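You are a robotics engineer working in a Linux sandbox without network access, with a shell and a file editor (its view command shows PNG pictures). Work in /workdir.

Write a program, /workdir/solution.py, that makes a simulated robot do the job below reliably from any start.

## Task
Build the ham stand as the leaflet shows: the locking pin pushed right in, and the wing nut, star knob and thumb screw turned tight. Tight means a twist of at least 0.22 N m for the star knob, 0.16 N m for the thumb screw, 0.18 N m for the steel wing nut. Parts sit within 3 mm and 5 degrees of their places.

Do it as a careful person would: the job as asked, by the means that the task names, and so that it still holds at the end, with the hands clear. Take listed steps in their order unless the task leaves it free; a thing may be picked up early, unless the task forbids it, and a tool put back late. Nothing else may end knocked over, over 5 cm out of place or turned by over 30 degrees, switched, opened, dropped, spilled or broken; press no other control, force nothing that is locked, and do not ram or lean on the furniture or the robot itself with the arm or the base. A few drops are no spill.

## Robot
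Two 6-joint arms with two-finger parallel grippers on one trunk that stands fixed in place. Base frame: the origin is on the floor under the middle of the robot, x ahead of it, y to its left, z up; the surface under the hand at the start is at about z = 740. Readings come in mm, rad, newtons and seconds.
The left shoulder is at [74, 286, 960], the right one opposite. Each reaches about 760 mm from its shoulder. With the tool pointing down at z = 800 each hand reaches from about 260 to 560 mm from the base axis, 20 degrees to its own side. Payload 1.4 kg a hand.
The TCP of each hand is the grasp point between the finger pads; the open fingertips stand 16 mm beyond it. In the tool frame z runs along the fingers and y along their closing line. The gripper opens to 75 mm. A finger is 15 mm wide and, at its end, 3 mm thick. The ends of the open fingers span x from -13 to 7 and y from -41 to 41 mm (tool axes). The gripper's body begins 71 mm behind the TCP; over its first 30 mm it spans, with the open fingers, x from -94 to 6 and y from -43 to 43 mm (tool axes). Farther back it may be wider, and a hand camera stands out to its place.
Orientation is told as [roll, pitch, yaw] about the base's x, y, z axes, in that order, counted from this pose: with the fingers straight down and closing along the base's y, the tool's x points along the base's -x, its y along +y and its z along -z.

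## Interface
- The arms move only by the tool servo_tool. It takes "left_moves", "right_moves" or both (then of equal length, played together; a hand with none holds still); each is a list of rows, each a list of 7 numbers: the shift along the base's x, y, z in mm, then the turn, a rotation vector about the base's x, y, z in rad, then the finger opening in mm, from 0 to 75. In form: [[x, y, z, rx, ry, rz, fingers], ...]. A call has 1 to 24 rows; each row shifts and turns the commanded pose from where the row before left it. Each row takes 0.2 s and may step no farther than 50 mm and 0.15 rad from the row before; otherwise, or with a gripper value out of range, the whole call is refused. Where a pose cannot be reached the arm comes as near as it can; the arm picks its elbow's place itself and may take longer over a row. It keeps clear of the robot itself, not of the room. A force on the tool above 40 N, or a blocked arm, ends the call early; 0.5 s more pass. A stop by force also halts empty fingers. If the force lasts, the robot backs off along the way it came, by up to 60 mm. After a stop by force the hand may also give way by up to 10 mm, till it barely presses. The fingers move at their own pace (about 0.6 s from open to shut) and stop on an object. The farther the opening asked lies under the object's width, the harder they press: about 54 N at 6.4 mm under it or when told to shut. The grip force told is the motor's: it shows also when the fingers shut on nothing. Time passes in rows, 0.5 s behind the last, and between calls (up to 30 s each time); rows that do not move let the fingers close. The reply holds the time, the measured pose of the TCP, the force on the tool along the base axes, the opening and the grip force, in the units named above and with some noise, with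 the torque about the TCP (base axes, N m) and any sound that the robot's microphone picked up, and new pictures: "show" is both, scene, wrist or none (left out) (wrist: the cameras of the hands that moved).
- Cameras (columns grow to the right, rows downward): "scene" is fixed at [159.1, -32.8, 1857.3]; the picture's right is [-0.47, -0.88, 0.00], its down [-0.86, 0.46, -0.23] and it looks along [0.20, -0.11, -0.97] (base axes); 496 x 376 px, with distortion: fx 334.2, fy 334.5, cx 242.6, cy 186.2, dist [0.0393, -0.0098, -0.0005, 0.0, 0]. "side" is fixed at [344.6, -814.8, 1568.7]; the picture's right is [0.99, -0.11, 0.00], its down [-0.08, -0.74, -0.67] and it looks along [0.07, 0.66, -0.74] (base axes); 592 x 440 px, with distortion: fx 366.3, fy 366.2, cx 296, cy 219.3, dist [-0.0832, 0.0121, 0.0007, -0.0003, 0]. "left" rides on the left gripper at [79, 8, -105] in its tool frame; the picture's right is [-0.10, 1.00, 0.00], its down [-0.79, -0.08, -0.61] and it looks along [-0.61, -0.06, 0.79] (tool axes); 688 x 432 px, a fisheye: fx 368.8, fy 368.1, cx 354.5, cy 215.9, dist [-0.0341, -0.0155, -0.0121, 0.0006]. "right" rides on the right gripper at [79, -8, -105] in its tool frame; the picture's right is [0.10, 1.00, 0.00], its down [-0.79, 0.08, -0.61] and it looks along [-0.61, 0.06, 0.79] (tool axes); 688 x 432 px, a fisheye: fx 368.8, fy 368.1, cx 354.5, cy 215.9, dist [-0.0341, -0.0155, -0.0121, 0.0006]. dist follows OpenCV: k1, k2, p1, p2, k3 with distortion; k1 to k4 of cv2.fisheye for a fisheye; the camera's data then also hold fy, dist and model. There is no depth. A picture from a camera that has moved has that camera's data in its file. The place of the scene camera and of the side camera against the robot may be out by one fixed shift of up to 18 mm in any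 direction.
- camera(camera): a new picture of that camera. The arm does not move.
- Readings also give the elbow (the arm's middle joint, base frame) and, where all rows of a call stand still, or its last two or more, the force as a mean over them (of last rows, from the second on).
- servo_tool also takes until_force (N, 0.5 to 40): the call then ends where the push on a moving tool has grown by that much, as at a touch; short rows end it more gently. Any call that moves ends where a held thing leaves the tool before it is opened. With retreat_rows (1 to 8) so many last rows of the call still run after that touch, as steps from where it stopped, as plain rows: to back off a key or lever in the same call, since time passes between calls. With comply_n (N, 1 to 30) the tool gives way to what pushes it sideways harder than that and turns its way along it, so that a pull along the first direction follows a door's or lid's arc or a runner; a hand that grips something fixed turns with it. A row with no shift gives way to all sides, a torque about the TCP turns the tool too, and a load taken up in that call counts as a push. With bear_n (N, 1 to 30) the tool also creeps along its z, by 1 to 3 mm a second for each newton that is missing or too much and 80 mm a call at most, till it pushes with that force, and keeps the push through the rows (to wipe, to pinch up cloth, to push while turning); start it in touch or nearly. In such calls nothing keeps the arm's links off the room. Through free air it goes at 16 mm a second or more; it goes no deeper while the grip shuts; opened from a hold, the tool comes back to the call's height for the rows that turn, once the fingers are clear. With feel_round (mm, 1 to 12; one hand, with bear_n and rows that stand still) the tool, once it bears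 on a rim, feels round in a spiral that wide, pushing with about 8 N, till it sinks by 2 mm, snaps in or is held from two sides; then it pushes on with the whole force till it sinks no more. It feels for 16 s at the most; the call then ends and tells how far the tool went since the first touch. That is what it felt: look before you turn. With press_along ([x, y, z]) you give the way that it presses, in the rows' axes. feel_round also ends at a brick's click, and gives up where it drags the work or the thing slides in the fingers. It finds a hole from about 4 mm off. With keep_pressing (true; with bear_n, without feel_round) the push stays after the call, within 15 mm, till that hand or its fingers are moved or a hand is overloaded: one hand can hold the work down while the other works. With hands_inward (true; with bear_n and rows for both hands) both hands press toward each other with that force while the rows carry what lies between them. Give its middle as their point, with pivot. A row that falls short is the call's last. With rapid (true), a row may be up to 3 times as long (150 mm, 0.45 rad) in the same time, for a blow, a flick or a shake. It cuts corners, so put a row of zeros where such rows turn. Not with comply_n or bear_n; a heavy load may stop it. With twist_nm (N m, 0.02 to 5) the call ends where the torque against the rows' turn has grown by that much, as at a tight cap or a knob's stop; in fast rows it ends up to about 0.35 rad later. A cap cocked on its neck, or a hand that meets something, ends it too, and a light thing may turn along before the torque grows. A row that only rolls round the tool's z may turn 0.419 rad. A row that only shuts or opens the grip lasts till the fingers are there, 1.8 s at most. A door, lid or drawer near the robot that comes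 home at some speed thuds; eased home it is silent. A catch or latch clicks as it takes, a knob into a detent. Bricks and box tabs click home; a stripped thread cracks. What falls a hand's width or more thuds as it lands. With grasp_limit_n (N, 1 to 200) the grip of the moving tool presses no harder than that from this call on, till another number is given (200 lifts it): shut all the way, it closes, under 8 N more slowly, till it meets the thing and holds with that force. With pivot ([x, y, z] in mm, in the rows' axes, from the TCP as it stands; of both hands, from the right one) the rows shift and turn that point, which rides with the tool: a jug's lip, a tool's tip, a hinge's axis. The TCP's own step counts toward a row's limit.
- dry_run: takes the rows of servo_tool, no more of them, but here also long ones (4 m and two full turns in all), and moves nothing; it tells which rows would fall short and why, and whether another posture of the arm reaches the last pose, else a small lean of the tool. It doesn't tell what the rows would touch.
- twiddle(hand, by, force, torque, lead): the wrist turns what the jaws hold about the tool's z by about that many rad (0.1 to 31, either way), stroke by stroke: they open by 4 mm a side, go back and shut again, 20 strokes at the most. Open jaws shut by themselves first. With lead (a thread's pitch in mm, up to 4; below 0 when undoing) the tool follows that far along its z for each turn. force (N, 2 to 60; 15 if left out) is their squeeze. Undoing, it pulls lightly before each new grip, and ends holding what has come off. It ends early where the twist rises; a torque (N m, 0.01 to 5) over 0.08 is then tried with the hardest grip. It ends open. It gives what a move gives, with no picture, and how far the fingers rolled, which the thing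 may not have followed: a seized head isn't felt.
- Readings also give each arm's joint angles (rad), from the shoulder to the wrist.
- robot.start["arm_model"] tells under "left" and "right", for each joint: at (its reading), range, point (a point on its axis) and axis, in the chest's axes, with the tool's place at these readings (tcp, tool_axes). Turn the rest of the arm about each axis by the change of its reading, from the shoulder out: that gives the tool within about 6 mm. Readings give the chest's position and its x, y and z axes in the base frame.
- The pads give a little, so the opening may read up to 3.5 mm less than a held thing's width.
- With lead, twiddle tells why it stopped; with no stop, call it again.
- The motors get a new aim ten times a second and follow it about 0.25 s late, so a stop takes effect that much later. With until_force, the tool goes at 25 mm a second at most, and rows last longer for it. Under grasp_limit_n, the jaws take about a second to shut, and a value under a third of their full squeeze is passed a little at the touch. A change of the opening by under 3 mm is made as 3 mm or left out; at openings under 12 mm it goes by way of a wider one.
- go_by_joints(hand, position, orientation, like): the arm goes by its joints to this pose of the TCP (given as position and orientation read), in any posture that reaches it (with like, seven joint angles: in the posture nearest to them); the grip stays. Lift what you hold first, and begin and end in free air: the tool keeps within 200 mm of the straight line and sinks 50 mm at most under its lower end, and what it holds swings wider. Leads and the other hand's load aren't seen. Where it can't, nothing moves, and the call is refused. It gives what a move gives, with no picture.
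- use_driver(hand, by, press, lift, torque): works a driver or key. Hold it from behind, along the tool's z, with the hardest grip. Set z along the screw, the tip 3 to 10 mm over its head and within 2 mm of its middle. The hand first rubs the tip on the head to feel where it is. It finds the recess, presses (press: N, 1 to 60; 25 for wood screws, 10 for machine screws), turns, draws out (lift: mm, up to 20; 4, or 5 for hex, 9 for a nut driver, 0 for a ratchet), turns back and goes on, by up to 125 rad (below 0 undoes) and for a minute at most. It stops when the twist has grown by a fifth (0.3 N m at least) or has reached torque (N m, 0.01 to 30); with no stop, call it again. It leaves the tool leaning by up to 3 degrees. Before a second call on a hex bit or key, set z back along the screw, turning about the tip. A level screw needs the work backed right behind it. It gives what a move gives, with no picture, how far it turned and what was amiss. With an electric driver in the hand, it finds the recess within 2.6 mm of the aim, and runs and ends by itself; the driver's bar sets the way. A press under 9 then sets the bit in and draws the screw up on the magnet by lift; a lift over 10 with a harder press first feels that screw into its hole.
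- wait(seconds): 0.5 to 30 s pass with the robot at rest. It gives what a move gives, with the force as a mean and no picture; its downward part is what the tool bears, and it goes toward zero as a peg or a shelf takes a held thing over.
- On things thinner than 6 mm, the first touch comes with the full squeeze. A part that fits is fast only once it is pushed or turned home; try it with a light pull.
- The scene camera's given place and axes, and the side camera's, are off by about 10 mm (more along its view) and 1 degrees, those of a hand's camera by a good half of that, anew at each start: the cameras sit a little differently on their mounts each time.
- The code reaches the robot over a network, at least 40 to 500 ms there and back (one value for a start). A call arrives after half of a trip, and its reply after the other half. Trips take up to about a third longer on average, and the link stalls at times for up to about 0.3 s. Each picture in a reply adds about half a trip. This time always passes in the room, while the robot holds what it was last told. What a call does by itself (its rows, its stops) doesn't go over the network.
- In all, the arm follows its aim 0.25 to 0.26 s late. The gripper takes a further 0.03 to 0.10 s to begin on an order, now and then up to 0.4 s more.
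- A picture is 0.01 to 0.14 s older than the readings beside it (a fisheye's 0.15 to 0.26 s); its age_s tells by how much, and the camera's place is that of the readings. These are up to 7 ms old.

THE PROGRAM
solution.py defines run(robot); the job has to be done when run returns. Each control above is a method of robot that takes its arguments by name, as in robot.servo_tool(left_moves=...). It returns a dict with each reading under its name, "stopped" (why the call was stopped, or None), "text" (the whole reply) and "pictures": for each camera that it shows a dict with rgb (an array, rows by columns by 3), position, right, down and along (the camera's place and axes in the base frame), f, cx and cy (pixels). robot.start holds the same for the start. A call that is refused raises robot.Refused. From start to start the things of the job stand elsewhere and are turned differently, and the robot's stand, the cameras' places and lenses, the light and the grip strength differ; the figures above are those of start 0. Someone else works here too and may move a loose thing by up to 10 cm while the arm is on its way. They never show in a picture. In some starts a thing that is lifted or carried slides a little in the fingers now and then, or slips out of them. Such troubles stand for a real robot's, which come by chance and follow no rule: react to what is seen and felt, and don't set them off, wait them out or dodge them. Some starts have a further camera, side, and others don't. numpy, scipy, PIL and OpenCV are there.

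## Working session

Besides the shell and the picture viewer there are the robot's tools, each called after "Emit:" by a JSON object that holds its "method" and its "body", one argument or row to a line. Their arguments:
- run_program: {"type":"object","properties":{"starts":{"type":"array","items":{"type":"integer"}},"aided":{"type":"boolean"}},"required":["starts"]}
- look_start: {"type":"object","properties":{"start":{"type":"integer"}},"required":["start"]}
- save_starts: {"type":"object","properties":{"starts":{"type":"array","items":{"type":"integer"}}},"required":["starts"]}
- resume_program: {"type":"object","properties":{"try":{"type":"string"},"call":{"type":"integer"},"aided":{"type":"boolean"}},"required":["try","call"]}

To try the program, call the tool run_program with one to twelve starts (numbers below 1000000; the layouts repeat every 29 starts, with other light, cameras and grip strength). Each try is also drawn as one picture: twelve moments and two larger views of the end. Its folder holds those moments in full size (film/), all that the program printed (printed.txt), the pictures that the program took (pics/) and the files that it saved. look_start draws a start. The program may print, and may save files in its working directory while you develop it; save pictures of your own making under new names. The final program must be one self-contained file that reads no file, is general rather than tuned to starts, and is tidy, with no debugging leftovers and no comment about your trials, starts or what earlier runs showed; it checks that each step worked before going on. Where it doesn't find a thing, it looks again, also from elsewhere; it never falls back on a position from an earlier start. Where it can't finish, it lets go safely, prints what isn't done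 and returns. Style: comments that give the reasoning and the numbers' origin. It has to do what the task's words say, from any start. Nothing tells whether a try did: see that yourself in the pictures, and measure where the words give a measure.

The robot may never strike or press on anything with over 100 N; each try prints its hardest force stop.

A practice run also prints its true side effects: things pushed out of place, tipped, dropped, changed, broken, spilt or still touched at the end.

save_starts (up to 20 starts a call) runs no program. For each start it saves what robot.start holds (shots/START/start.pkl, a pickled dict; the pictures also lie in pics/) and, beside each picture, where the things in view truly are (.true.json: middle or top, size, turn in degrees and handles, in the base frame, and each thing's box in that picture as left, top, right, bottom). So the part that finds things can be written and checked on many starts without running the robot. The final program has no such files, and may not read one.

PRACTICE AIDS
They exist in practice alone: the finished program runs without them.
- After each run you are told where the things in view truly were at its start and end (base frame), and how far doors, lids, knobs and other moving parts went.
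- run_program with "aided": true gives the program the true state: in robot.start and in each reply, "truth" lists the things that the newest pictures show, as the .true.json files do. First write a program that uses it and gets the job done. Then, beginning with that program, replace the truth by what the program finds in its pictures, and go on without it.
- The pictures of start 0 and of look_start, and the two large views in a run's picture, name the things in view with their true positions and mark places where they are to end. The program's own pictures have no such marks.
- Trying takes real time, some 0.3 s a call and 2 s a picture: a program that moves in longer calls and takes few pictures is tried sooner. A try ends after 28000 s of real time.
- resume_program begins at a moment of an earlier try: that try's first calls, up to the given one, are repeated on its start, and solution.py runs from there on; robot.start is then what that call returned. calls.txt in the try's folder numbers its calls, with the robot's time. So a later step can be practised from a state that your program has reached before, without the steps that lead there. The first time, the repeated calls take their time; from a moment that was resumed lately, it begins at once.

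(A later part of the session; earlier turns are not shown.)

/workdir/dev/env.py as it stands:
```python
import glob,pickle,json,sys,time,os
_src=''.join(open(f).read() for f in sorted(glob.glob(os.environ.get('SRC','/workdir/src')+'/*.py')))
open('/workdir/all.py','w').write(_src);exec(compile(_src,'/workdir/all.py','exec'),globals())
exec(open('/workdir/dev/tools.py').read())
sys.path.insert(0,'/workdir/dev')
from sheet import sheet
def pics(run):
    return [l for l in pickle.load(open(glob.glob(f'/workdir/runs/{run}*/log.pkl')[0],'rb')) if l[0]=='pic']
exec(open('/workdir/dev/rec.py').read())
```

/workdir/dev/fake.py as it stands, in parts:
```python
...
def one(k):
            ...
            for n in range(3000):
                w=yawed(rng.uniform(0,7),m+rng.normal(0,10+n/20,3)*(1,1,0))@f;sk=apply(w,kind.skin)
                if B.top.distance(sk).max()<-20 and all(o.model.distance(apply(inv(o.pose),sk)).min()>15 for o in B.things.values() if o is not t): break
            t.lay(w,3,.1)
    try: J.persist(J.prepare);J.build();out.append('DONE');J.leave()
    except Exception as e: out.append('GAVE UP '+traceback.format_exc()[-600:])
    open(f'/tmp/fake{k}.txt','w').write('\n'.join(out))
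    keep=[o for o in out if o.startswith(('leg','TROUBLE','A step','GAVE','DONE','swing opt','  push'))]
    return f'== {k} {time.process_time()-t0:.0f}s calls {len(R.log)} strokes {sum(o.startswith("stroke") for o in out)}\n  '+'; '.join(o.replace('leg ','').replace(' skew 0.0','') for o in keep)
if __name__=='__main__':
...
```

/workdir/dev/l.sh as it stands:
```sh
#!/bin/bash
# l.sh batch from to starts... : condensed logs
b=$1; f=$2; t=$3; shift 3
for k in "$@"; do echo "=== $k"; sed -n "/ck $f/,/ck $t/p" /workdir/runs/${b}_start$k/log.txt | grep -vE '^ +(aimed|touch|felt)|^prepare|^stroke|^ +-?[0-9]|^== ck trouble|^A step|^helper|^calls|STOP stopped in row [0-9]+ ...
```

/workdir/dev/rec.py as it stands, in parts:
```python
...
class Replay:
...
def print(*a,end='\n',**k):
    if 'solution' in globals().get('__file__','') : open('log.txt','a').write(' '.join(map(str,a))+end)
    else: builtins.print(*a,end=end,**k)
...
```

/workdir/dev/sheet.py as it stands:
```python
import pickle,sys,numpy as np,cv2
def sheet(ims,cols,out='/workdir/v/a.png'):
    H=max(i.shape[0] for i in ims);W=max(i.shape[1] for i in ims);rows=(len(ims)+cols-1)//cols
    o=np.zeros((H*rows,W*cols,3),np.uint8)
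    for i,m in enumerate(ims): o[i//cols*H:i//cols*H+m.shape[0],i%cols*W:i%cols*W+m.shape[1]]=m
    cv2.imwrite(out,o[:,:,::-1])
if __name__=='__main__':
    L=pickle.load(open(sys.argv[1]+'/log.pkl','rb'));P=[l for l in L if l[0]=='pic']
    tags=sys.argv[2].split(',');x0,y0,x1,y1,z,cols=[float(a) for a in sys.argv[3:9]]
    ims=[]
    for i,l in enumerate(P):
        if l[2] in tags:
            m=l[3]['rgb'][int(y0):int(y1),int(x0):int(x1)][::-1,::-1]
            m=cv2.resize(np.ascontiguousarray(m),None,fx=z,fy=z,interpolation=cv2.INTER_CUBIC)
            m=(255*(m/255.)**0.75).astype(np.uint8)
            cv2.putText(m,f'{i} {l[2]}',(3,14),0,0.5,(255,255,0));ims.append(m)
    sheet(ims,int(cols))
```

View /workdir/runs/071_start125/film.png

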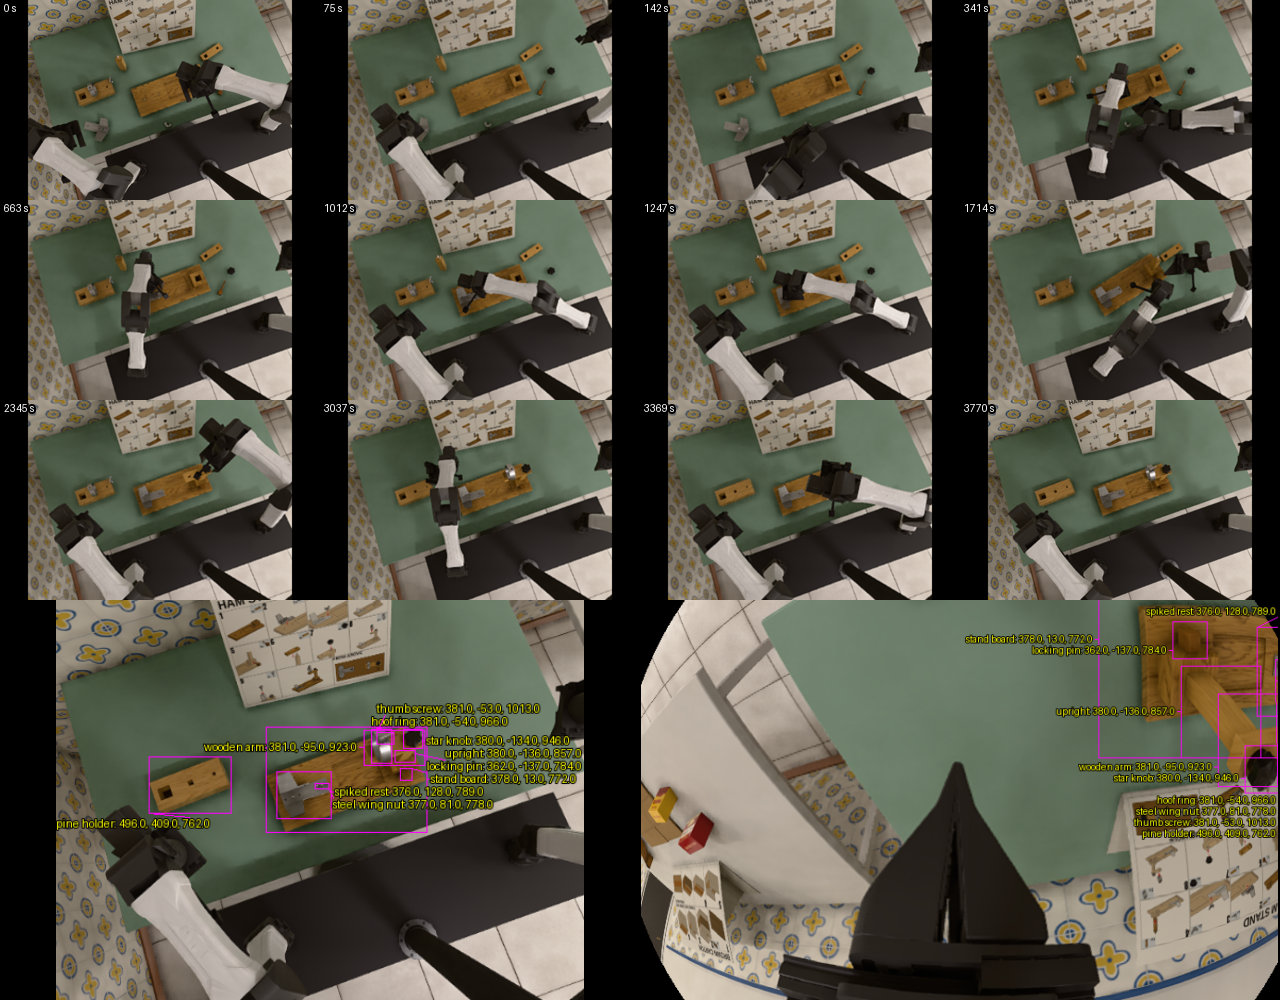

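```bash
cd /workdir; W=150 dev/l.sh 071 begin7 placed7 126 125; W=150 dev/l.sh 071 begin2 placed2 126; W=150 dev/l.sh 071 begin0 placed0 127
```

```text
=== 126
[1399] t=3315  begin7 call 1399
confirm thumb screw 2 2 [44.1]
leg thumb screw 5.8 left w 65 skew 0.21 spot 0.0 1.0 0.0
  [1422] STOP stopped in row 11 (left hand): the held thing left the tool; the commanded pose is now the measured one
[1424] TROUBLE the thumb screw has slipped out of the hand feel < send < timed < follow < travel < go < set_down < fetch < bring
confirm board 2 2 [268.3   7.6]
inspect hoof ring 2 2 [0.4 0.2] hoof ring in board [ 65.9   4.3 226. ] yaw 178 tilt 1 913 1019.0]
recover right [ 0.003 -0.028  0.024 -0.014  0.003 -0.001]
confirm thumb screw 2 2 [32.]
leg thumb screw 4.6 right w 7.3 spot 0.0 1.0 0.0
confirm thumb screw 2 2 [26.]
leg thumb screw 4.8 right w 7.3 spot 0.0 1.0 0.0
  [1496] STOP stopped in row 24 (right hand): the held thing left the tool; the commanded pose is now the measured one
[1498] TROUBLE the thumb screw has slipped out of the hand feel < send < timed < follow < travel < go < set_down < fetch < bring
confirm board 2 2 [247.7   4.1]
inspect hoof ring 2 2 [0.  0.3] hoof ring in board [ 65.9   4.3 226. ] yaw 178 tilt 1 913 1019.0]
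confirm thumb screw 2 2 [33.3]
leg thumb screw 4.8 right w 7.3 spot 0.0 1.0 0.0
  [1540] STOP stopped in row 23 (right hand): the held thing left the tool; the commanded pose is now the measured one
[1542] TROUBLE the thumb screw has slipped out of the hand feel < send < timed < follow < travel < go < set_down < fetch < bring
recover left [-0.001 -0.023  0.029 -0.002 -0.021 -0.002]
confirm board 2 2 [257.9   7.5]
inspect hoof ring 2 2 [0.1 0.3] hoof ring in board [ 65.9   4.3 226. ] yaw 178 tilt 1 913 1019.0]
confirm thumb screw 2 2 [23.6]
leg thumb screw 4.5 left w 7.3 handover
[1610] t=3742  hover7 call 1610
enter 0 0.1 3.3 thumb screw in board [ 61.9   4.2 311. ] yaw 0 tilt 1 1018 1084.0]
enter 1 7.7 0.2 thumb screw in board [ 65.    0.3 304. ] yaw -1 tilt 2 1011 1077.0]
sink 0 [10.6  1.5] lowest 7.5 thumb screw in board [ 65.    1.3 284. ] yaw -2 tilt 4 990 1057.0]
sink 0 [6.5 1.7] lowest 7.5 thumb screw in board [ 65.1  -0.7 281. ] yaw -1 tilt 2 988 1054.0]
[1656] t=3833 thumb screw in board [ 65.    1.3 281. ] yaw -1 tilt 1 988 1054.0] placed7 call 1656
=== 125
[1183] t=2757  begin7 call 1183
confirm thumb screw 2 2 [36.6]
leg thumb screw 1.3 left w 4.4 direct
[1201] TROUBLE the grip on the thumb screw is 14.2 mm wide close_on < take < fetch < bring
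confirm board 2 2 [272.1  19.2]
inspect hoof ring 2 2 [-0.3  0.5] hoof ring in board [ 67.1   5.8 226. ] yaw -3 tilt 1 913 1020.0]
confirm thumb screw 2 2 [30.6]
leg thumb screw 0.7 left w 34 direct
back off [-0.672]
[1231] t=2854  hover7 call 1231
enter 0 11.4 0.7 thumb screw in board [ 65.1   3.9 300. ] yaw 178 tilt 1 1007 1073.0]
sink 0 [6.7 1.4] lowest 7.5 thumb screw in board [ 66.    1.8 281. ] yaw 179 tilt 1 988 1054.0]
[1254] t=2895 thumb screw in board [ 66.    1.8 281. ] yaw 179 tilt 1 988 1054.0] placed7 call 1254
=== 126
[571] t=1591  begin2 call 571
recover left [ 0.001 -0.02   0.028 -0.023  0.003  0.   ]
confirm upright 3 3 [215.9 214.8]
leg upright 4.3 left w 30 spot 0.0 0.0 1.0
  [591] STOP stopped in row 8 (left hand): the held thing left the tool; the commanded pose is now the measured one
[593] TROUBLE the upright has shifted in the hand feel < send < timed < follow < take < fetch < bring
  [594] STOP stopped in row 6 (left hand): the held thing left the tool; the commanded pose is now the measured one
[596] TROUBLE the upright has slipped out of the hand feel < send < timed < follow < travel < go < set_down < put_away < clear < persist
confirm board 2 2 [283.9  30.6]
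confirm upright 3 3 [196.3 182.5]
leg upright 4.8 left w 30 spot 0.0 0.0 1.0
blocked [ 2.8  0.4 -0.8  0.4  0.4 -0.2] [ 0. -0.  2.]
confirm upright 3 3 [143.9 132.6]
leg upright 0.2 right w 30 direct
[675] t=1844  hover2 call 675
enter 0 5.1 3.7 upright in board [150.    1.2 154. ] yaw 179 tilt 0 801 986.0]
enter 0 3.1 2.8 upright in board [150.    1.2 154. ] yaw 179 tilt 0 801 986.0]
enter 0 8.6 3.8 upright in board [150.1   0.2 149. ] yaw 179 tilt 0 796 982.0]
sink 0 [0.3 1.8] lowest 0.0 upright in board [150.1  -0.8 118. ] yaw 179 tilt 1 765 950.0]
[706] t=1917 upright in board [150.2  -1.8 116. ] yaw -180 tilt 0 764 949.0] placed2 call 706
=== 127
[51] t=592  begin0 call 51
confirm spiked rest 2 2 [173.]
leg spiked rest 4.4 left w 40 spot 0.0 0.0 1.0
confirm spiked rest 2 2 [168.3]
leg spiked rest 1.0 left w 3 direct
[96] t=700  hover0 call 96
enter 0 5.6 0.5 spiked rest in board [-115.    1.   60.] yaw -1 tilt 1 775 826.0]
sink 0 [9.3 1.6] lowest 0.0 spiked rest in board [-114.    1.   57.] yaw -1 tilt 1 771 824.0]
sink 0 [8.4 1.6] lowest 0.0 spiked rest in board [-114.    1.   57.] yaw -1 tilt 1 770 824.0]
sink 1 [8.1 1.8] lowest 0.0 spiked rest in board [-114.    0.   57.] yaw 0 tilt 2 770 824.0]
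sink 2 [7.9 1.8] lowest 0.0 spiked rest in board [-113.   -1.   57.] yaw 0 tilt 2 769 824.0]
sink 3 [8.1 2. ] lowest 0.0 spiked rest in board [-113.   -1.   57.] yaw 0 tilt 2 769 824.0]
sink 4 [8.  2.1] lowest 0.0 spiked rest in board [-113.    0.   57.] yaw 0 tilt 2 769 824.0]
enter 0 6.0 0.9 spiked rest in board [-115.   -0.   60.] yaw 0 tilt 0 775 826.0]
sink 0 [8.7 2.4] lowest 0.0 spiked rest in board [-114.    0.   58.] yaw 0 tilt 1 771 824.0]
sink 0 [8.2 2.7] lowest 0.0 spiked rest in board [-114.    0.   57.] yaw 0 tilt 1 771 824.0]
sink 1 [8.  2.4] lowest 0.0 spiked rest in board [-114.    0.   57.] yaw 0 tilt 1 771 824.0]
sink 2 [7.9 2.5] lowest 0.0 spiked rest in board [-114.    0.   57.] yaw 0 tilt 1 771 824.0]
sink 3 [7.7 2.5] lowest 0.0 spiked rest in board [-114.    0.   57.] yaw 0 tilt 1 771 824.0]
sink 4 [7.7 2.4] lowest 0.0 spiked rest in board [-114.    0.   57.] yaw 0 tilt 1 771 824.0]
[167] TROUBLE the spiked rest does not go home fit
confirm board 2 2 [270.2  78.3]
confirm spiked rest 2 2 [203.9]
leg spiked rest 1.8 left w 3 direct
[212] t=968  hover0 call 212
enter 0 5.4 0.3 spiked rest in board [-115.   -1.   61.] yaw 0 tilt 0 775 826.0]
sink 0 [1.2 1.3] lowest 0.0 spiked rest in board [-115.   -0.   49.] yaw 0 tilt 1 763 815.0]
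[234] t=1009 spiked rest in board [-115.    1.   49.] yaw 0 tilt 0 764 814.0] placed0 call 234
```

```bash
cd /workdir; W=150 dev/l.sh 071 begin2 placed2 130 | head -70; for k in 123 125 126 128; do W=150 dev/l.sh 071 begin3 begin4 $k | grep -v '^  swing'; done
```

```text
=== 130
[776] t=1788  begin2 call 776
confirm upright 3 3 [210.  201.9]
leg upright 0.2 right w 30 direct
[802] t=1835  hover2 call 802
enter 0 1.9 1.9 upright in board [148.    0.6 155. ] yaw -180 tilt 1 802 988.0]
enter 1 1.3 2.5 upright in board [148.    0.6 154. ] yaw -180 tilt 1 801 986.0]
enter 2 -2.1 10.8 upright in board [145.9   7.5 160. ] yaw -180 tilt 2 807 993.0]
enter 3 1.3 4.0 upright in board [145.1  -3.5 157. ] yaw 179 tilt 1 804 990.0]
enter 4 1.8 2.8 upright in board [148.2  -7.4 157. ] yaw 179 tilt 1 804 990.0]
enter 5 -0.7 9.2 upright in board [143.    3.5 157. ] yaw 179 tilt 1 804 990.0]
enter 6 3.1 3.9 upright in board [149.   -0.4 154. ] yaw -180 tilt 0 802 987.0]
enter 6 3.1 5.0 upright in board [149.   -0.4 153. ] yaw -180 tilt 1 800 986.0]
enter 7 -2.4 3.2 upright in board [145.    2.5 157. ] yaw -179 tilt 3 804 990.0]
enter 8 -1.9 8.5 upright in board [145.9   9.5 157. ] yaw -180 tilt 2 804 990.0]
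[923] TROUBLE the upright does not go on enter
confirm board 2 2 [298.  -19.9]
confirm upright 3 3 [130.9 122.6]
leg upright 0.8 right w 30 direct
[962] t=2148  hover2 call 962
blocked [ 17.1  -5.5 -13.7   0.2   2.2  -0.2] [-3. -0.  3.]
blocked [ 22.6  -4.2 -21.7   0.4   3.2  -0.2] [-0. -2. -1.]
enter 0 -26.4 17.3 upright in board [144.7  19.5 157. ] yaw -179 tilt 2 804 990.0]
blocked [ 10.4  -2.3 -11.2   0.4   1.6  -0.6] [-2.  2. -1.]
blocked [ 11.9  -2.  -14.4   0.1   2.3  -0.2] [-2.  2.  2.]
enter 1 -14.1 11.3 upright in board [145.8  11.5 157. ] yaw -177 tilt 1 804 989.0]
blocked [ 3.  -0.1 -4.5 -0.2  0.7  0.1] [ 1. -0. -3.]
blocked [ 5.7  0.  -8.9 -0.2  1.4 -0.4] [-2. -0.  1.]
enter 2 -11.6 4.5 upright in board [147.9   8.6 157. ] yaw -180 tilt 3 803 990.0]
enter 3 -4.5 2.4 upright in board [148.    0.6 156. ] yaw -179 tilt 2 803 989.0]
blocked [-1.3 -0.8  3.8 -0.1 -1.   0.2] [-2.  1.  3.]
[1057] TROUBLE the upright has shifted in the hand feel < send < timed < follow < probe < enter
recover right [-0.     0.005  0.032  0.095 -0.015  0.006]
confirm board 2 2 [301.9 -34.4]
confirm upright 3 3 [159.4 151.9]
leg upright 1.5 right w 30 direct
[1102] t=2395  hover2 call 1102
enter 0 -0.2 1.8 upright in board [148.   -1.4 155. ] yaw -179 tilt 2 802 988.0]
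enter 1 -2.3 4.0 upright in board [147.    1.6 157. ] yaw -179 tilt 2 804 990.0]
enter 2 -2.3 8.5 upright in board [144.9   6.5 157. ] yaw -178 tilt 2 804 990.0]
enter 3 10.3 4.6 upright in board [150.    1.6 145. ] yaw -180 tilt 0 793 978.0]
enter 4 1.6 4.1 upright in board [149.    1.6 154. ] yaw -180 tilt 1 801 986.0]
enter 5 -0.3 10.8 upright in board [144.9   9.5 157. ] yaw -180 tilt 3 803 990.0]
enter 6 -0.4 4.0 upright in board [150.    0.6 152. ] yaw -180 tilt 1 800 985.0]
enter 7 -2.6 0.4 upright in board [148.1  -2.4 155. ] yaw -179 tilt 1 802 988.0]
enter 8 4.2 3.9 upright in board [149.    1.6 149. ] yaw -180 tilt 0 796 981.0]
enter 8 4.0 3.0 upright in board [149.    0.6 148. ] yaw -180 tilt 0 796 981.0]
enter 8 7.6 2.1 upright in board [149.   -0.4 145. ] yaw -180 tilt 1 792 978.0]
sink 0 [6.3 3.5] lowest 0.0 upright in board [149.   -0.4 119. ] yaw -180 tilt 1 766 952.0]
sink 0 [3.6 4.3] lowest 0.0 upright in board [149.   -0.4 117. ] yaw -180 tilt 1 764 949.0]
sink 0 [3.6 4.4] lowest 0.0 upright in board [149.   -0.4 117. ] yaw -180 tilt 1 764 949.0]
sink 1 [4.2 4.4] lowest 0.0 upright in board [149.   -0.4 117. ] yaw -180 tilt 1 764 949.0]
[1241] t=2661 upright in board [150.    0.6 116. ] yaw -180 tilt 0 764 949.0] placed2 call 1241
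=== 123
[585] t=1478  begin3 call 585
swing options [((9.4), 0), ((11.2), 8), ((12.5), -8), ((11.5), 14), ((inf), -14), ((11.8), 20)]
confirm locking pin 2 2 [76.]
leg locking pin 4.6 left w 7.6 spot 0.0 0.0 1.0
confirm locking pin 2 2 [73.7]
leg locking pin 1.2 left w 7.6 direct
[631] t=1650  hover3 call 631
recover right [-0.     0.003 -0.026  0.007  0.     0.004]
enter 0 11.8 0.9 locking pin in board [150.1 -65.8  44. ] yaw 0 tilt 4 771 796.0]
sink 0 [30.8  1.7] lowest 29.210526315789473 locking pin in board [150.3 -47.7  45. ] yaw 0 tilt 3 773 797.0]
[656] t=1697 locking pin in board [149.3 -47.6  42. ] yaw -1 tilt 16 766 799.0] placed3 call 656
recover left [-0.001 -0.036  0.028 -0.02  -0.005  0.001]
  push 36.0 20.9 [ 5.7 -0.2 -0.6]
  push 20.9 5.6 [ 4.1 -0.6  0.8]
  push 5.6 0.2 [ 6.6 -1.2 -0.4]
  push 0.2 -0.5 [3.2 1.6 2.8]
  push -0.5 -0.7 [-2.2  0.8  1.2]
  push 7.2 2.7 [ 6.7  0.6 -1.2]
  push 2.7 1.3 [ 7.5 -0.2 -1.7]
  push 1.3 0.8 [ 4.8  1.2 -2.1]
  push 8.1 2.3 [ 6.5 -1.1 -1.6]
  push 2.3 1.8 [ 6.7 -0.7 -0.6]
recover left [-0.003  0.012 -0.026  0.012 -0.007 -0.008]
inspect locking pin 2 2 [2.9 1. ] locking pin in board [151.  -17.5  44. ] yaw 0 tilt 15 769 798.0]
[702] TROUBLE the locking pin is not home attempt
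confirm board 2 2 [307. -31.]
inspect locking pin 2 2 [3.7 0.1] locking pin in board [151.  -17.5  44. ] yaw 0 tilt 15 769 798.0]
inspect locking pin 2 2 [3.  0.4] locking pin in board [151.  -17.5  44. ] yaw 0 tilt 15 769 798.0]
  push 10.8 2.1 [ 7.7 -0.2 -1.5]
  push 2.1 1.7 [ 8.3  0.8 -2. ]
inspect locking pin 2 2 [2.3 0.2] locking pin in board [151.  -17.5  44. ] yaw 0 tilt 15 769 798.0]
[750] t=1943  begin4 call 750
=== 125
[628] t=1655  begin3 call 628
swing options [((10.8), 0), ((7.3), 8), ((inf), -8), ((3.0), 14)]
confirm board 2 2 [359.5 -18.5]
confirm locking pin 2 2 [54.6]
leg locking pin 3.9 right w 7.6 direct
[675] t=1804  hover3 call 675
enter 0 5.9 1.5 locking pin in board [149.7 -71.5  45. ] yaw -170 tilt 93 773 797.0]
sink 0 [31.9  1.3] lowest 33.10526315789474 locking pin in board [148.6 -49.7  45. ] yaw -171 tilt 93 773 797.0]
[697] t=1843 locking pin in board [148.6 -49.7  42. ] yaw 39 tilt 86 768 797.0] placed3 call 697
  push 37.8 19.5 [ 1.1 -4.4 -1.2]
  push 19.5 2.2 [-1.2 -1.1  0.6]
  push 2.2 1.4 [-3.8  3.7  1.2]
  push 1.4 1.3 [-4.4  2.5  0.7]
inspect locking pin 2 2 [3.8 0.7] locking pin in board [148.8 -17.9  44. ] yaw 6 tilt 75 769 798.0]
[716] TROUBLE the locking pin is not home attempt
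confirm board 2 2 [251.6 -24.2]
inspect locking pin 2 2 [2.2 0.7] locking pin in board [148.8 -17.9  44. ] yaw 6 tilt 75 769 798.0]
confirm board 2 2 [291.7 -20.8]
[757] t=2046  begin4 call 757
=== 126
[714] t=1947  begin3 call 714
swing options [((1.8), 0)]
confirm locking pin 2 2 [59.9]
leg locking pin 4.1 right w 7.6 spot 0.0 0.0 1.0
[731] TROUBLE the grip on the locking pin is 19.8 mm wide close_on < take < fetch < bring < bring < fit < attempt
confirm board 2 2 [235.8  13.7]
swing options [((1.8), 0)]
recover right [ 0.001 -0.028  0.022 -0.011 -0.005 -0.005]
confirm locking pin 2 2 [68.]
leg locking pin 4.7 right w 7.6 spot 0.0 0.0 1.0
confirm locking pin 1 2 [11.1]
confirm locking pin 2 2 [49.8]
leg locking pin 0.7 right w 21.6 direct
[809] t=2191  hover3 call 809
enter 0 6.1 2.1 locking pin in board [148.6 -72.9  44. ] yaw -1 tilt 0 772 795.0]
sink 0 [1.2 3.1] lowest 0.0 locking pin in board [149.8 -19.8  44. ] yaw -1 tilt 1 772 795.0]
[834] t=2247 locking pin in board [149.8 -19.8  44. ] yaw -1 tilt 1 772 796.0] placed3 call 834
inspect locking pin 2 2 [0.5 0.6] locking pin in board [149.8 -19.8  44. ] yaw -1 tilt 1 772 796.0]
[841] t=2280  begin4 call 841
=== 128
[467] t=1413  begin3 call 467
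swing options [((1.9), 0)]
confirm locking pin 2 2 [68.7]
leg locking pin 4.1 left w 7.6 spot 0.0 0.0 1.0
[483] TROUBLE the grip on the locking pin is 19.4 mm wide close_on < take < fetch < bring < bring < fit < attempt
confirm board 2 2 [256.5 -57.1]
swing options [((1.9), 0)]
recover right [-0.009 -0.008  0.012 -0.001 -0.013 -0.026]
confirm locking pin 2 2 [63.6]
leg locking pin 4.3 right w 7.6 spot 0.0 0.0 1.0
confirm locking pin 2 2 [62.3]
leg locking pin 1.2 right w 21.6 direct
[539] t=1628  hover3 call 539
recover left [-0.005  0.008 -0.026 -0.004 -0.007  0.003]
enter 0 5.1 2.1 locking pin in board [149.2 -73.3  45. ] yaw 0 tilt 1 773 796.0]
sink 0 [1.4 2.9] lowest 0.0 locking pin in board [149.9 -19.1  44. ] yaw -1 tilt 2 772 796.0]
[565] t=1688 locking pin in board [149.8 -20.1  44. ] yaw -1 tilt 1 772 796.0] placed3 call 565
inspect locking pin 2 2 [0.1 0.5] locking pin in board [149.8 -20.1  44. ] yaw -1 tilt 1 772 796.0]
[572] t=1738  begin4 call 572
```

```bash
cd /workdir; for b in 070 071; do for f in runs/${b}_start*/log.txt; do echo -n "${f:14:3}: "; grep -E "^leg thumb|TROUBLE.*thumb" $f | sed 's/leg thumb screw //; s/ skew 0.0//; s/0.0 1.0 0.0//; s/\[[0-9]*\] TROUBLE the//' | cut -c1-40 | tr '\n' ';'; echo; done; done; cat dev/x2.py | head -20; python dev/x2.py 071_start126 "thumb screw" 1399 1610
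```

```text
112: 
113: 
114: 2.6 right w 34 direct;
115: 5.1 left w 65 spot ;1.7 left w 34 direct;
116: [1215] TROUBLE no hand can take the thum;[1235] TROUBLE no hand can take the thum;7.3 left w 34 spot ;4.5 right w 65 spot ;1.3 right w 34 direct;
117: 4.4 left w 7.3 handover;
118: 4.8 left w 7.3 handover; thumb screw does not go home sink < fit;4.8 right w 7.3 spot ;2.7 right w 34 direct;
119: 
120: 6.9 left w 7.3 skew 0.42 spot ;4.5 right w 7.3 spot ; grip on the thumb screw is 14.3 mm wide;4.5 right w 65 spot ; thumb screw has slipped out of the hand;4.8 right w 65 spot ;2.3 right w 34 direct; thumb screw has slipped out of the hand;5.2 right w 34 spot ;1.9 right w 34 direct;
121: 6.4 left w 65 spot ;4.2 left w 34 direct;
122: 
131: 
119: 4.6 left w 7.3 handover;
122: 4.5 left w 7.3 handover; thumb screw has slipped out of the hand;4.6 right w 7.3 handover;
123: 2.4 left w 34 direct;
124: 4.6 left w 7.3 handover;
125: 1.3 left w 4.4 direct; grip on the thumb screw is 14.2 mm wide;0.7 left w 34 direct;
126: 5.8 left w 65 skew 0.21 spot ; thumb screw has slipped out of the hand;4.6 right w 7.3 spot ;4.8 right w 7.3 spot ; thumb screw has slipped out of the hand;4.8 right w 7.3 spot ; thumb screw has slipped out of the hand;4.5 left w 7.3 handover;
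127: 3.2 left w 34 direct;
128: 4.7 left w 7.3 handover;
129: 4.5 left w 7.3 handover;
130: 4.6 left w 7.3 handover;
132: 4.7 left w 7.3 handover;
133: 4.4 left w 7.3 handover;
# x2.py RUN name a b: changes of a thing's truth
from env import *
for run in sorted(glob.glob(f'/workdir/runs/{sys.argv[1]}/rec.pkl')):
    log=pickle.load(open(run,'rb'));last=None;out=[]
    a,b=(int(sys.argv[3]),int(sys.argv[4])) if len(sys.argv)>3 else (0,10**9)
    for i,(n,kw,r) in enumerate(log[:b]):
        for t in r.get('truth',[]):
            if sys.argv[2] in t['name'] and i>=a:
                v=np.r_[t['centre'],t['yaw'],t['tilt']]
                if last is None or abs(v-last).max()>1.5: out.append(f"{i}:{v[0]:.0f},{v[1]:.0f},{v[2]:.0f} y{v[3]:.0f} t{v[4]:.0f} f{t['foot_top_z'][0]:.0f}-{t['foot_top_z'][1]:.0f}");last=v
    print(run[14:-8],' | '.join(out))
071_start126 1399:647,149,748 y27 t90 f740-756 | 1418:648,147,748 y27 t90 f740-756 | 1419:652,145,797 y27 t89 f789-806 | 1421:452,-161,1045 y6 t76 f1024-1066 | 1422:443,-126,758 y153 t111 f734-781 | 1423:430,-115,748 y169 t90 f736-760 | 1469:432,-116,748 y169 t91 f737-759 | 1470:432,-115,793 y169 t91 f781-804 | 1472:422,-424,873 y169 t87 f860-887 | 1473:392,-409,794 y152 t89 f783-805 | 1475:388,-410,758 y152 t88 f747-770 | 1477:391,-409,748 y153 t89 f737-759 | 1479:388,-408,748 y153 t90 f736-760 | 1494:390,-408,793 y152 t90 f781-805 | 1496:464,-343,748 y-100 t91 f736-761 | 1537:466,-344,794 y-100 t90 f781-806 | 1539:414,-225,898 y-39 t78 f884-913 | 1540:383,-77,749 y146 t91 f736-762 | 1541:387,-80,748 y147 t90 f737-759 | 1585:387,-79,748 y149 t90 f736-760 | 1586:387,-80,792 y149 t90 f780-804 | 1588:383,23,829 y-148 t119 f798-861 | 1589:358,98,929 y40 t73 f903-954 | 1609:512,-7,1208 y-48 t29 f1172-1244
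```

```bash
cd /workdir; cat dev/show.py dev/notes.py | cut -c1-200; cd dev; python notes.py 071_start123 690 702; python notes.py 071_start130 790 830;  python notes.py 071_start130 950 985
```

```text
# show.py RUN [kind] call... : overlays of the fits at these calls
from env import *
run=glob.glob(f'/workdir/runs/{sys.argv[1]}*')[0];RP=Replay(sys.argv[1]+'*');log=RP.all;N=pickle.load(open(run+'/notes.pkl','rb'));K=all_kinds();out=[]
MM=lambda n: fingers(float(n[4:])) if n.startswith('fing') else K[n].model
args=sys.argv[2:];focus=None;cols=3;size=(480,400);pad=25;thin=1
while args and not args[0].isdigit():
    a=args.pop(0)
    if a=='big': cols=2;size=(720,560)
    elif a=='full': focus='full';cols=2;size=(688,432)
    elif a.startswith('pad'): pad=int(a[3:])
    elif a=='raw': thin=10**6
    else: focus=a
for c in map(int,args):
    notes={n[2]:n for n in N if n[0]==c}
    for name,p in RP.undo(log[c][2])['pictures'].items():
        v=View(p);items=[]
        for n in notes.values():
            items.append((MM(n[2]),n[3],[(fingers(round(n[6]*2)/2),n[5],.5)]+[(MM(o[2]),o[3],-.3) for o in notes.values() if o is not n]))
        crop=(0,0,688,432) if focus=='full' or not items else None
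        for n,it in zip(notes.values(),items):
            if focus and focus in n[2]:
                A=Edges(v,*it,2).pixels
                if len(A): crop=(*np.maximum(A.min(0)-pad,0).astype(int),*np.minimum(A.max(0)+pad,v.size).astype(int))
        out.append(overlay(v,items,crop=crop,size=size,thin=thin,label=f'{c} '+' '.join(n[4].split(':')[1].split(' d')[0] for n in notes.values())))
sheet(out,min(cols,len(out)))
import pickle,glob,sys
for r in sorted(glob.glob(f'/workdir/runs/{sys.argv[1]}*/notes.pkl')):
    a,b=(int(sys.argv[2]),int(sys.argv[3])) if len(sys.argv)>2 else (0,1e9)
    print(r[14:-10],' | '.join(n[4] for n in pickle.load(open(r,'rb')) if '0.00/0' not in n[4] and a<=n[0]<=b))
071_start123 l693:oard 0.67/198/1 d1.3/0.2 | l693: pin 0.81/32/3 d1.3/0.3 | r697:oard 0.57/385/14 d3.2/0.6 | l702:oard 0.50/409/1 d1.1/0.1 | r702: pin 0.60/42/5 d3.9/0.6 | l702: pin 0.48/31/2 d1.7/2.2 | r702: pin 0.43/39/5 d4.9/0.5 | l702: pin 0.32/30/1 d1.6/0.3 | r702: pin 0.54/40/6 d5.1/0.4 | l702: pin 0.36/30/1 d1.8/1.5 | r702: pin 0.55/40/6 d5.2/0.5 | l702: pin 0.47/30/2 d1.8/2.3 | r702: pin 0.48/39/7 d5.1/2.3 | l702: pin 0.44/32/2 d2.0/2.2 | r702: pin 0.43/38/7 d5.4/1.2 | l702: pin 0.39/32/1 d1.7/0.6 | r702: pin 0.43/39/6 d5.0/0.6 | l702: pin 0.47/32/2 d2.3/0.8 | r702: pin 0.44/41/0 d0.9/0.5 | l702: pin 0.31/34/0 d0.9/0.5 | r702: pin 0.54/40/1 d0.3/0.8 | l702: pin 0.29/33/1 d1.3/1.3 | r702: pin 0.53/40/1 d0.6/0.6 | l702: pin 0.40/35/1 d1.4/1.6 | r702: pin 0.48/40/1 d0.3/2.1 | l702: pin 0.36/35/1 d1.5/1.7 | r702: pin 0.47/39/1 d1.4/0.6 | l702: pin 0.36/36/1 d1.2/0.4 | r702: pin 0.44/39/2 d2.1/0.5 | l702: pin 0.42/35/1 d1.7/0.6 | r702: pin 0.48/41/7 d5.4/0.7 | l702: pin 0.20/37/0 d0.8/0.4 | r702: pin 0.57/42/7 d5.6/0.9 | l702: pin 0.22/36/1 d1.8/0.6 | r702: pin 0.28/45/1 d1.3/0.7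 | l702: pin 0.27/39/1 d0.8/1.2 | r702: pin 0.51/41/8 d5.5/2.5 | l702: pin 0.27/39/1 d1.1/0.8 | r702: pin 0.48/39/7 d5.6/0.7 | l702: pin 0.27/39/0 d1.1/0.1 | r702: pin 0.47/39/8 d5.9/0.8 | l702: pin 0.30/38/1 d1.5/0.6 | r702: pin 0.17/47/0 d0.7/0.5 | l702: pin 0.18/39/2 d2.7/0.4 | r702: pin 0.22/48/0 d0.8/0.6 | l702: pin 0.14/40/0 d0.4/1.0 | r702: pin 0.23/48/0 d0.6/0.5 | l702: pin 0.22/42/0 d0.9/0.2 | r702: pin 0.21/46/0 d0.5/1.1 | l702: pin 0.18/42/0 d0.4/0.2 | r702: pin 0.15/46/0 d0.7/0.2 | l702: pin 0.19/43/0 d0.8/0.2 | r702: pin 0.15/45/0 d0.9/0.4 | l702: pin 0.20/41/1 d1.6/0.3 | r702: pin 0.14/49/0 d1.4/0.2 | l702: pin 0.16/43/1 d1.6/0.1 | r702: pin 0.19/51/0 d0.5/0.4 | l702: pin 0.14/44/0 d1.0/0.6 | r702: pin 0.18/51/0 d0.5/0.3 | l702: pin 0.19/46/0 d1.1/0.1 | r702: pin 0.18/49/1 d1.5/1.0 | l702: pin 0.20/45/0 d0.8/0.4 | r702: pin 0.14/48/1 d1.8/0.2 | l702: pin 0.18/45/0 d0.4/0.2 | r702: pin 0.12/48/0 d0.4/0.1 | l702: pin 0.17/45/1 d1.2/0.2 | r702: pin 0.15/53/0 d0.5/0.3 | l702: pin 0.22/47/3 d2.8/0.1 | r702: pin 0.16/54/0 d0.4/0.2 | l702: pin 0.24/49/5 d4.0/0.4 | r702: pin 0.16/54/0 d0.3/0.3 | l702: pin 0.27/50/5 d4.1/0.6 | r702: pin 0.16/53/0 d0.7/0.3 | l702: pin 0.25/51/5 d4.1/0.6 | r702: pin 0.16/52/0 d0.4/0.5 | l702: pin 0.26/51/5 d4.2/0.4 | r702: pin 0.13/52/0 d0.4/0.2 | l702: pin 0.28/50/5 d4.3/0.4 | r702: pin 0.21/57/0 d0.6/0.3 | l702: pin 0.25/50/4 d3.0/0.4 | r702: pin 0.20/58/1 d0.7/0.9 | l702: pin 0.24/50/3 d2.6/0.6 | r702: pin 0.18/57/0 d0.5/0.1 | l702: pin 0.27/50/4 d3.0/0.7 | r702: pin 0.18/57/1 d0.6/1.1 | l702: pin 0.25/51/4 d3.1/0.6 | r702: pin 0.21/56/0 d0.7/0.2 | l702: pin 0.27/51/4 d3.0/0.5 | r702: pin 0.23/56/1 d0.9/1.5 | l702: pin 0.28/51/4 d3.0/0.5 | r702: pin 0.21/57/4 d4.2/0.8 | l702: pin 0.23/55/4 d3.4/0.4 | r702: pin 0.19/58/4 d4.4/0.4 |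 l702: pin 0.22/55/4 d3.3/0.3 | r702: pin 0.13/59/2 d2.9/0.2 | l702: pin 0.23/55/3 d3.1/0.5 | r702: pin 0.11/60/1 d0.6/1.1 | l702: pin 0.23/56/3 d3.1/0.6 | r702: pin 0.18/57/2 d2.8/0.4 | l702: pin 0.23/56/3 d3.1/0.4 | r702: pin 0.22/56/5 d4.1/1.7 | l702: pin 0.23/56/4 d3.2/0.4 | r702: pin 0.15/65/0 d1.1/0.4 | l702: pin 0.23/55/5 d3.6/1.0 | r702: pin 0.12/64/0 d1.1/0.3 | l702: pin 0.23/55/5 d3.5/0.4 | r702: pin 0.15/63/1 d1.7/0.4 | l702: pin 0.22/58/3 d2.7/0.9 | r702: pin 0.15/63/1 d0.9/1.0 | l702: pin 0.23/59/3 d2.7/0.6 | r702: pin 0.17/62/0 d0.3/0.2 | l702: pin 0.22/59/3 d2.8/0.5 | r702: pin 0.16/62/1 d1.1/0.8 | l702: pin 0.22/59/3 d3.0/0.5 | r702: pin 0.60/42/5 d3.9/0.6 | l702: pin 0.48/31/2 d1.7/2.2 | r702: pin 0.60/42/5 d3.9/0.6 | l702: pin 0.49/31/3 d2.4/1.9
071_start130 r791:ight 0.60/143/9 d3.5/0.4 | r794:ight 0.71/131/8 d2.1/0.1 | r800:ight 0.70/121/2 d1.9/0.7 | r806:ight 0.53/118/2 d1.3/0.2 | r806:ight 0.54/117/0 d1.9/0.3 | r806:oard 0.80/29/2 d2.1/0.3 | r806:fing 0.85/36/3 d2.2/0.2 | l807:oard 0.64/355/10 d2.4/0.1 | l807:fing 0.46/71/1 d0.3/0.1 | l807:fing 0.66/74/3 d3.7/0.6 | l807:ight 0.14/121/1 d2.3/0.6 | l807:ight 0.83/114/5 d7.3/1.5 | r815:ight 0.51/117/4 d3.1/0.7 | r815:ight 0.52/114/1 d3.7/1.3 | r815:oard 0.71/63/1 d0.6/0.1 | r815:fing 0.51/82/2 d1.5/0.2 | r815:fing 0.52/82/0 d1.9/0.4 | l816:oard 0.64/345/10 d2.4/0.7 | l816:fing 0.41/69/6 d1.1/0.2 | l816:fing 0.58/72/2 d2.8/0.3 | l816:ight 0.15/128/3 d2.7/0.4 | l816:ight 0.78/119/3 d6.0/0.6 | r818:ight 0.53/118/4 d3.0/0.4 | r818:ight 0.55/118/1 d3.4/0.9 | r818:oard 0.74/41/2 d2.4/0.4 | r818:fing 0.50/66/2 d1.4/0.4 | r818:fing 0.83/43/3 d4.3/0.6 | l819:oard 0.63/353/4 d2.7/0.6 | l819:fing 0.60/59/14 d2.4/0.5 | l819:ight 0.71/129/10 d1.9/0.3 | r828:ight 0.49/118/1 d0.6/0.2 | r828:ight 0.48/118/0 d0.9/0.3 |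 r828:oard 0.69/68/2 d0.6/0.3 | r828:fing 0.49/88/2 d0.9/0.0 | r828:fing 0.52/87/0 d1.8/0.3 | l829:oard 0.62/337/2 d0.7/0.0 | l829:fing 0.55/62/3 d1.1/0.1 | l829:fing 0.61/73/4 d4.3/0.4 | l829:ight 0.16/120/6 d4.1/0.9 | l829:ight 0.79/119/5 d8.0/1.2
071_start130 r950:oard 0.58/42/0 d0.6/0.1 | l950:ight 0.54/198/0 d0.6/0.5 | l950:ight 0.54/198/0 d0.2/0.0 | l950:ight 0.52/199/0 d0.2/0.0 | r950:ight 0.55/201/3 d1.0/0.6 | r950:ight 0.55/201/0 d0.4/0.2 | r950:ight 0.54/200/0 d0.4/0.2 | r950:ight 0.56/260/11 d3.5/0.6 | r950:ight 0.56/260/1 d0.8/0.1 | r950:ight 0.55/260/1 d0.8/0.1 | r954:oard 0.59/41/1 d1.4/0.2 | r954:ight 0.52/147/1 d0.4/0.2 | r954:ight 0.54/146/2 d1.0/1.1 | r956:oard 0.54/54/1 d0.4/0.1 | r956:ight 0.59/144/2 d0.6/0.1 | r956:ight 0.60/143/1 d0.8/0.6 | r960:ight 0.50/125/2 d1.6/1.4 | r960:ight 0.50/125/0 d1.5/1.9 | r960:oard 0.79/6/1 d1.2/0.2 | r969:ight 0.40/124/1 d0.1/1.0 | r969:ight 0.38/133/4 d0.4/6.4 | l970:oard 0.56/332/14 d3.2/0.5 | l970:oard 0.59/333/6 d3.0/0.9 | l970:fing 0.90/9/0 d1.3/0.1 | l970:ight 0.78/128/10 d4.1/2.1 | r981:ight 0.46/118/9 d4.6/7.0 | r981:ight 0.50/121/1 d4.6/9.4 | l982:oard 0.60/335/1 d0.1/0.1 | l982:fing 0.91/11/0 d0.1/0.0 | l982:ight 0.77/129/1 d0.9/0.6
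```

```bash
cd /workdir/dev; export OMP_NUM_THREADS=1; python show.py 071_start130 full 806 807 815 816 969 970 >/dev/null; cp ../v/a.png ../v/b.png; python - <<'E'
from env import *
R=Replay('071_start123')
print([(i,list(l[2]['pictures'])) for i,l in enumerate(R.all) if 690<=i<=750 and l[2].get('pictures')])
E
```

```text
[(693, ['left']), (697, ['right']), (702, ['left']), (705, ['right']), (709, ['left']), (714, ['right']), (719, ['left']), (724, ['right']), (729, ['left']), (732, ['left']), (740, ['left']), (745, ['right']), (750, ['left'])]
```

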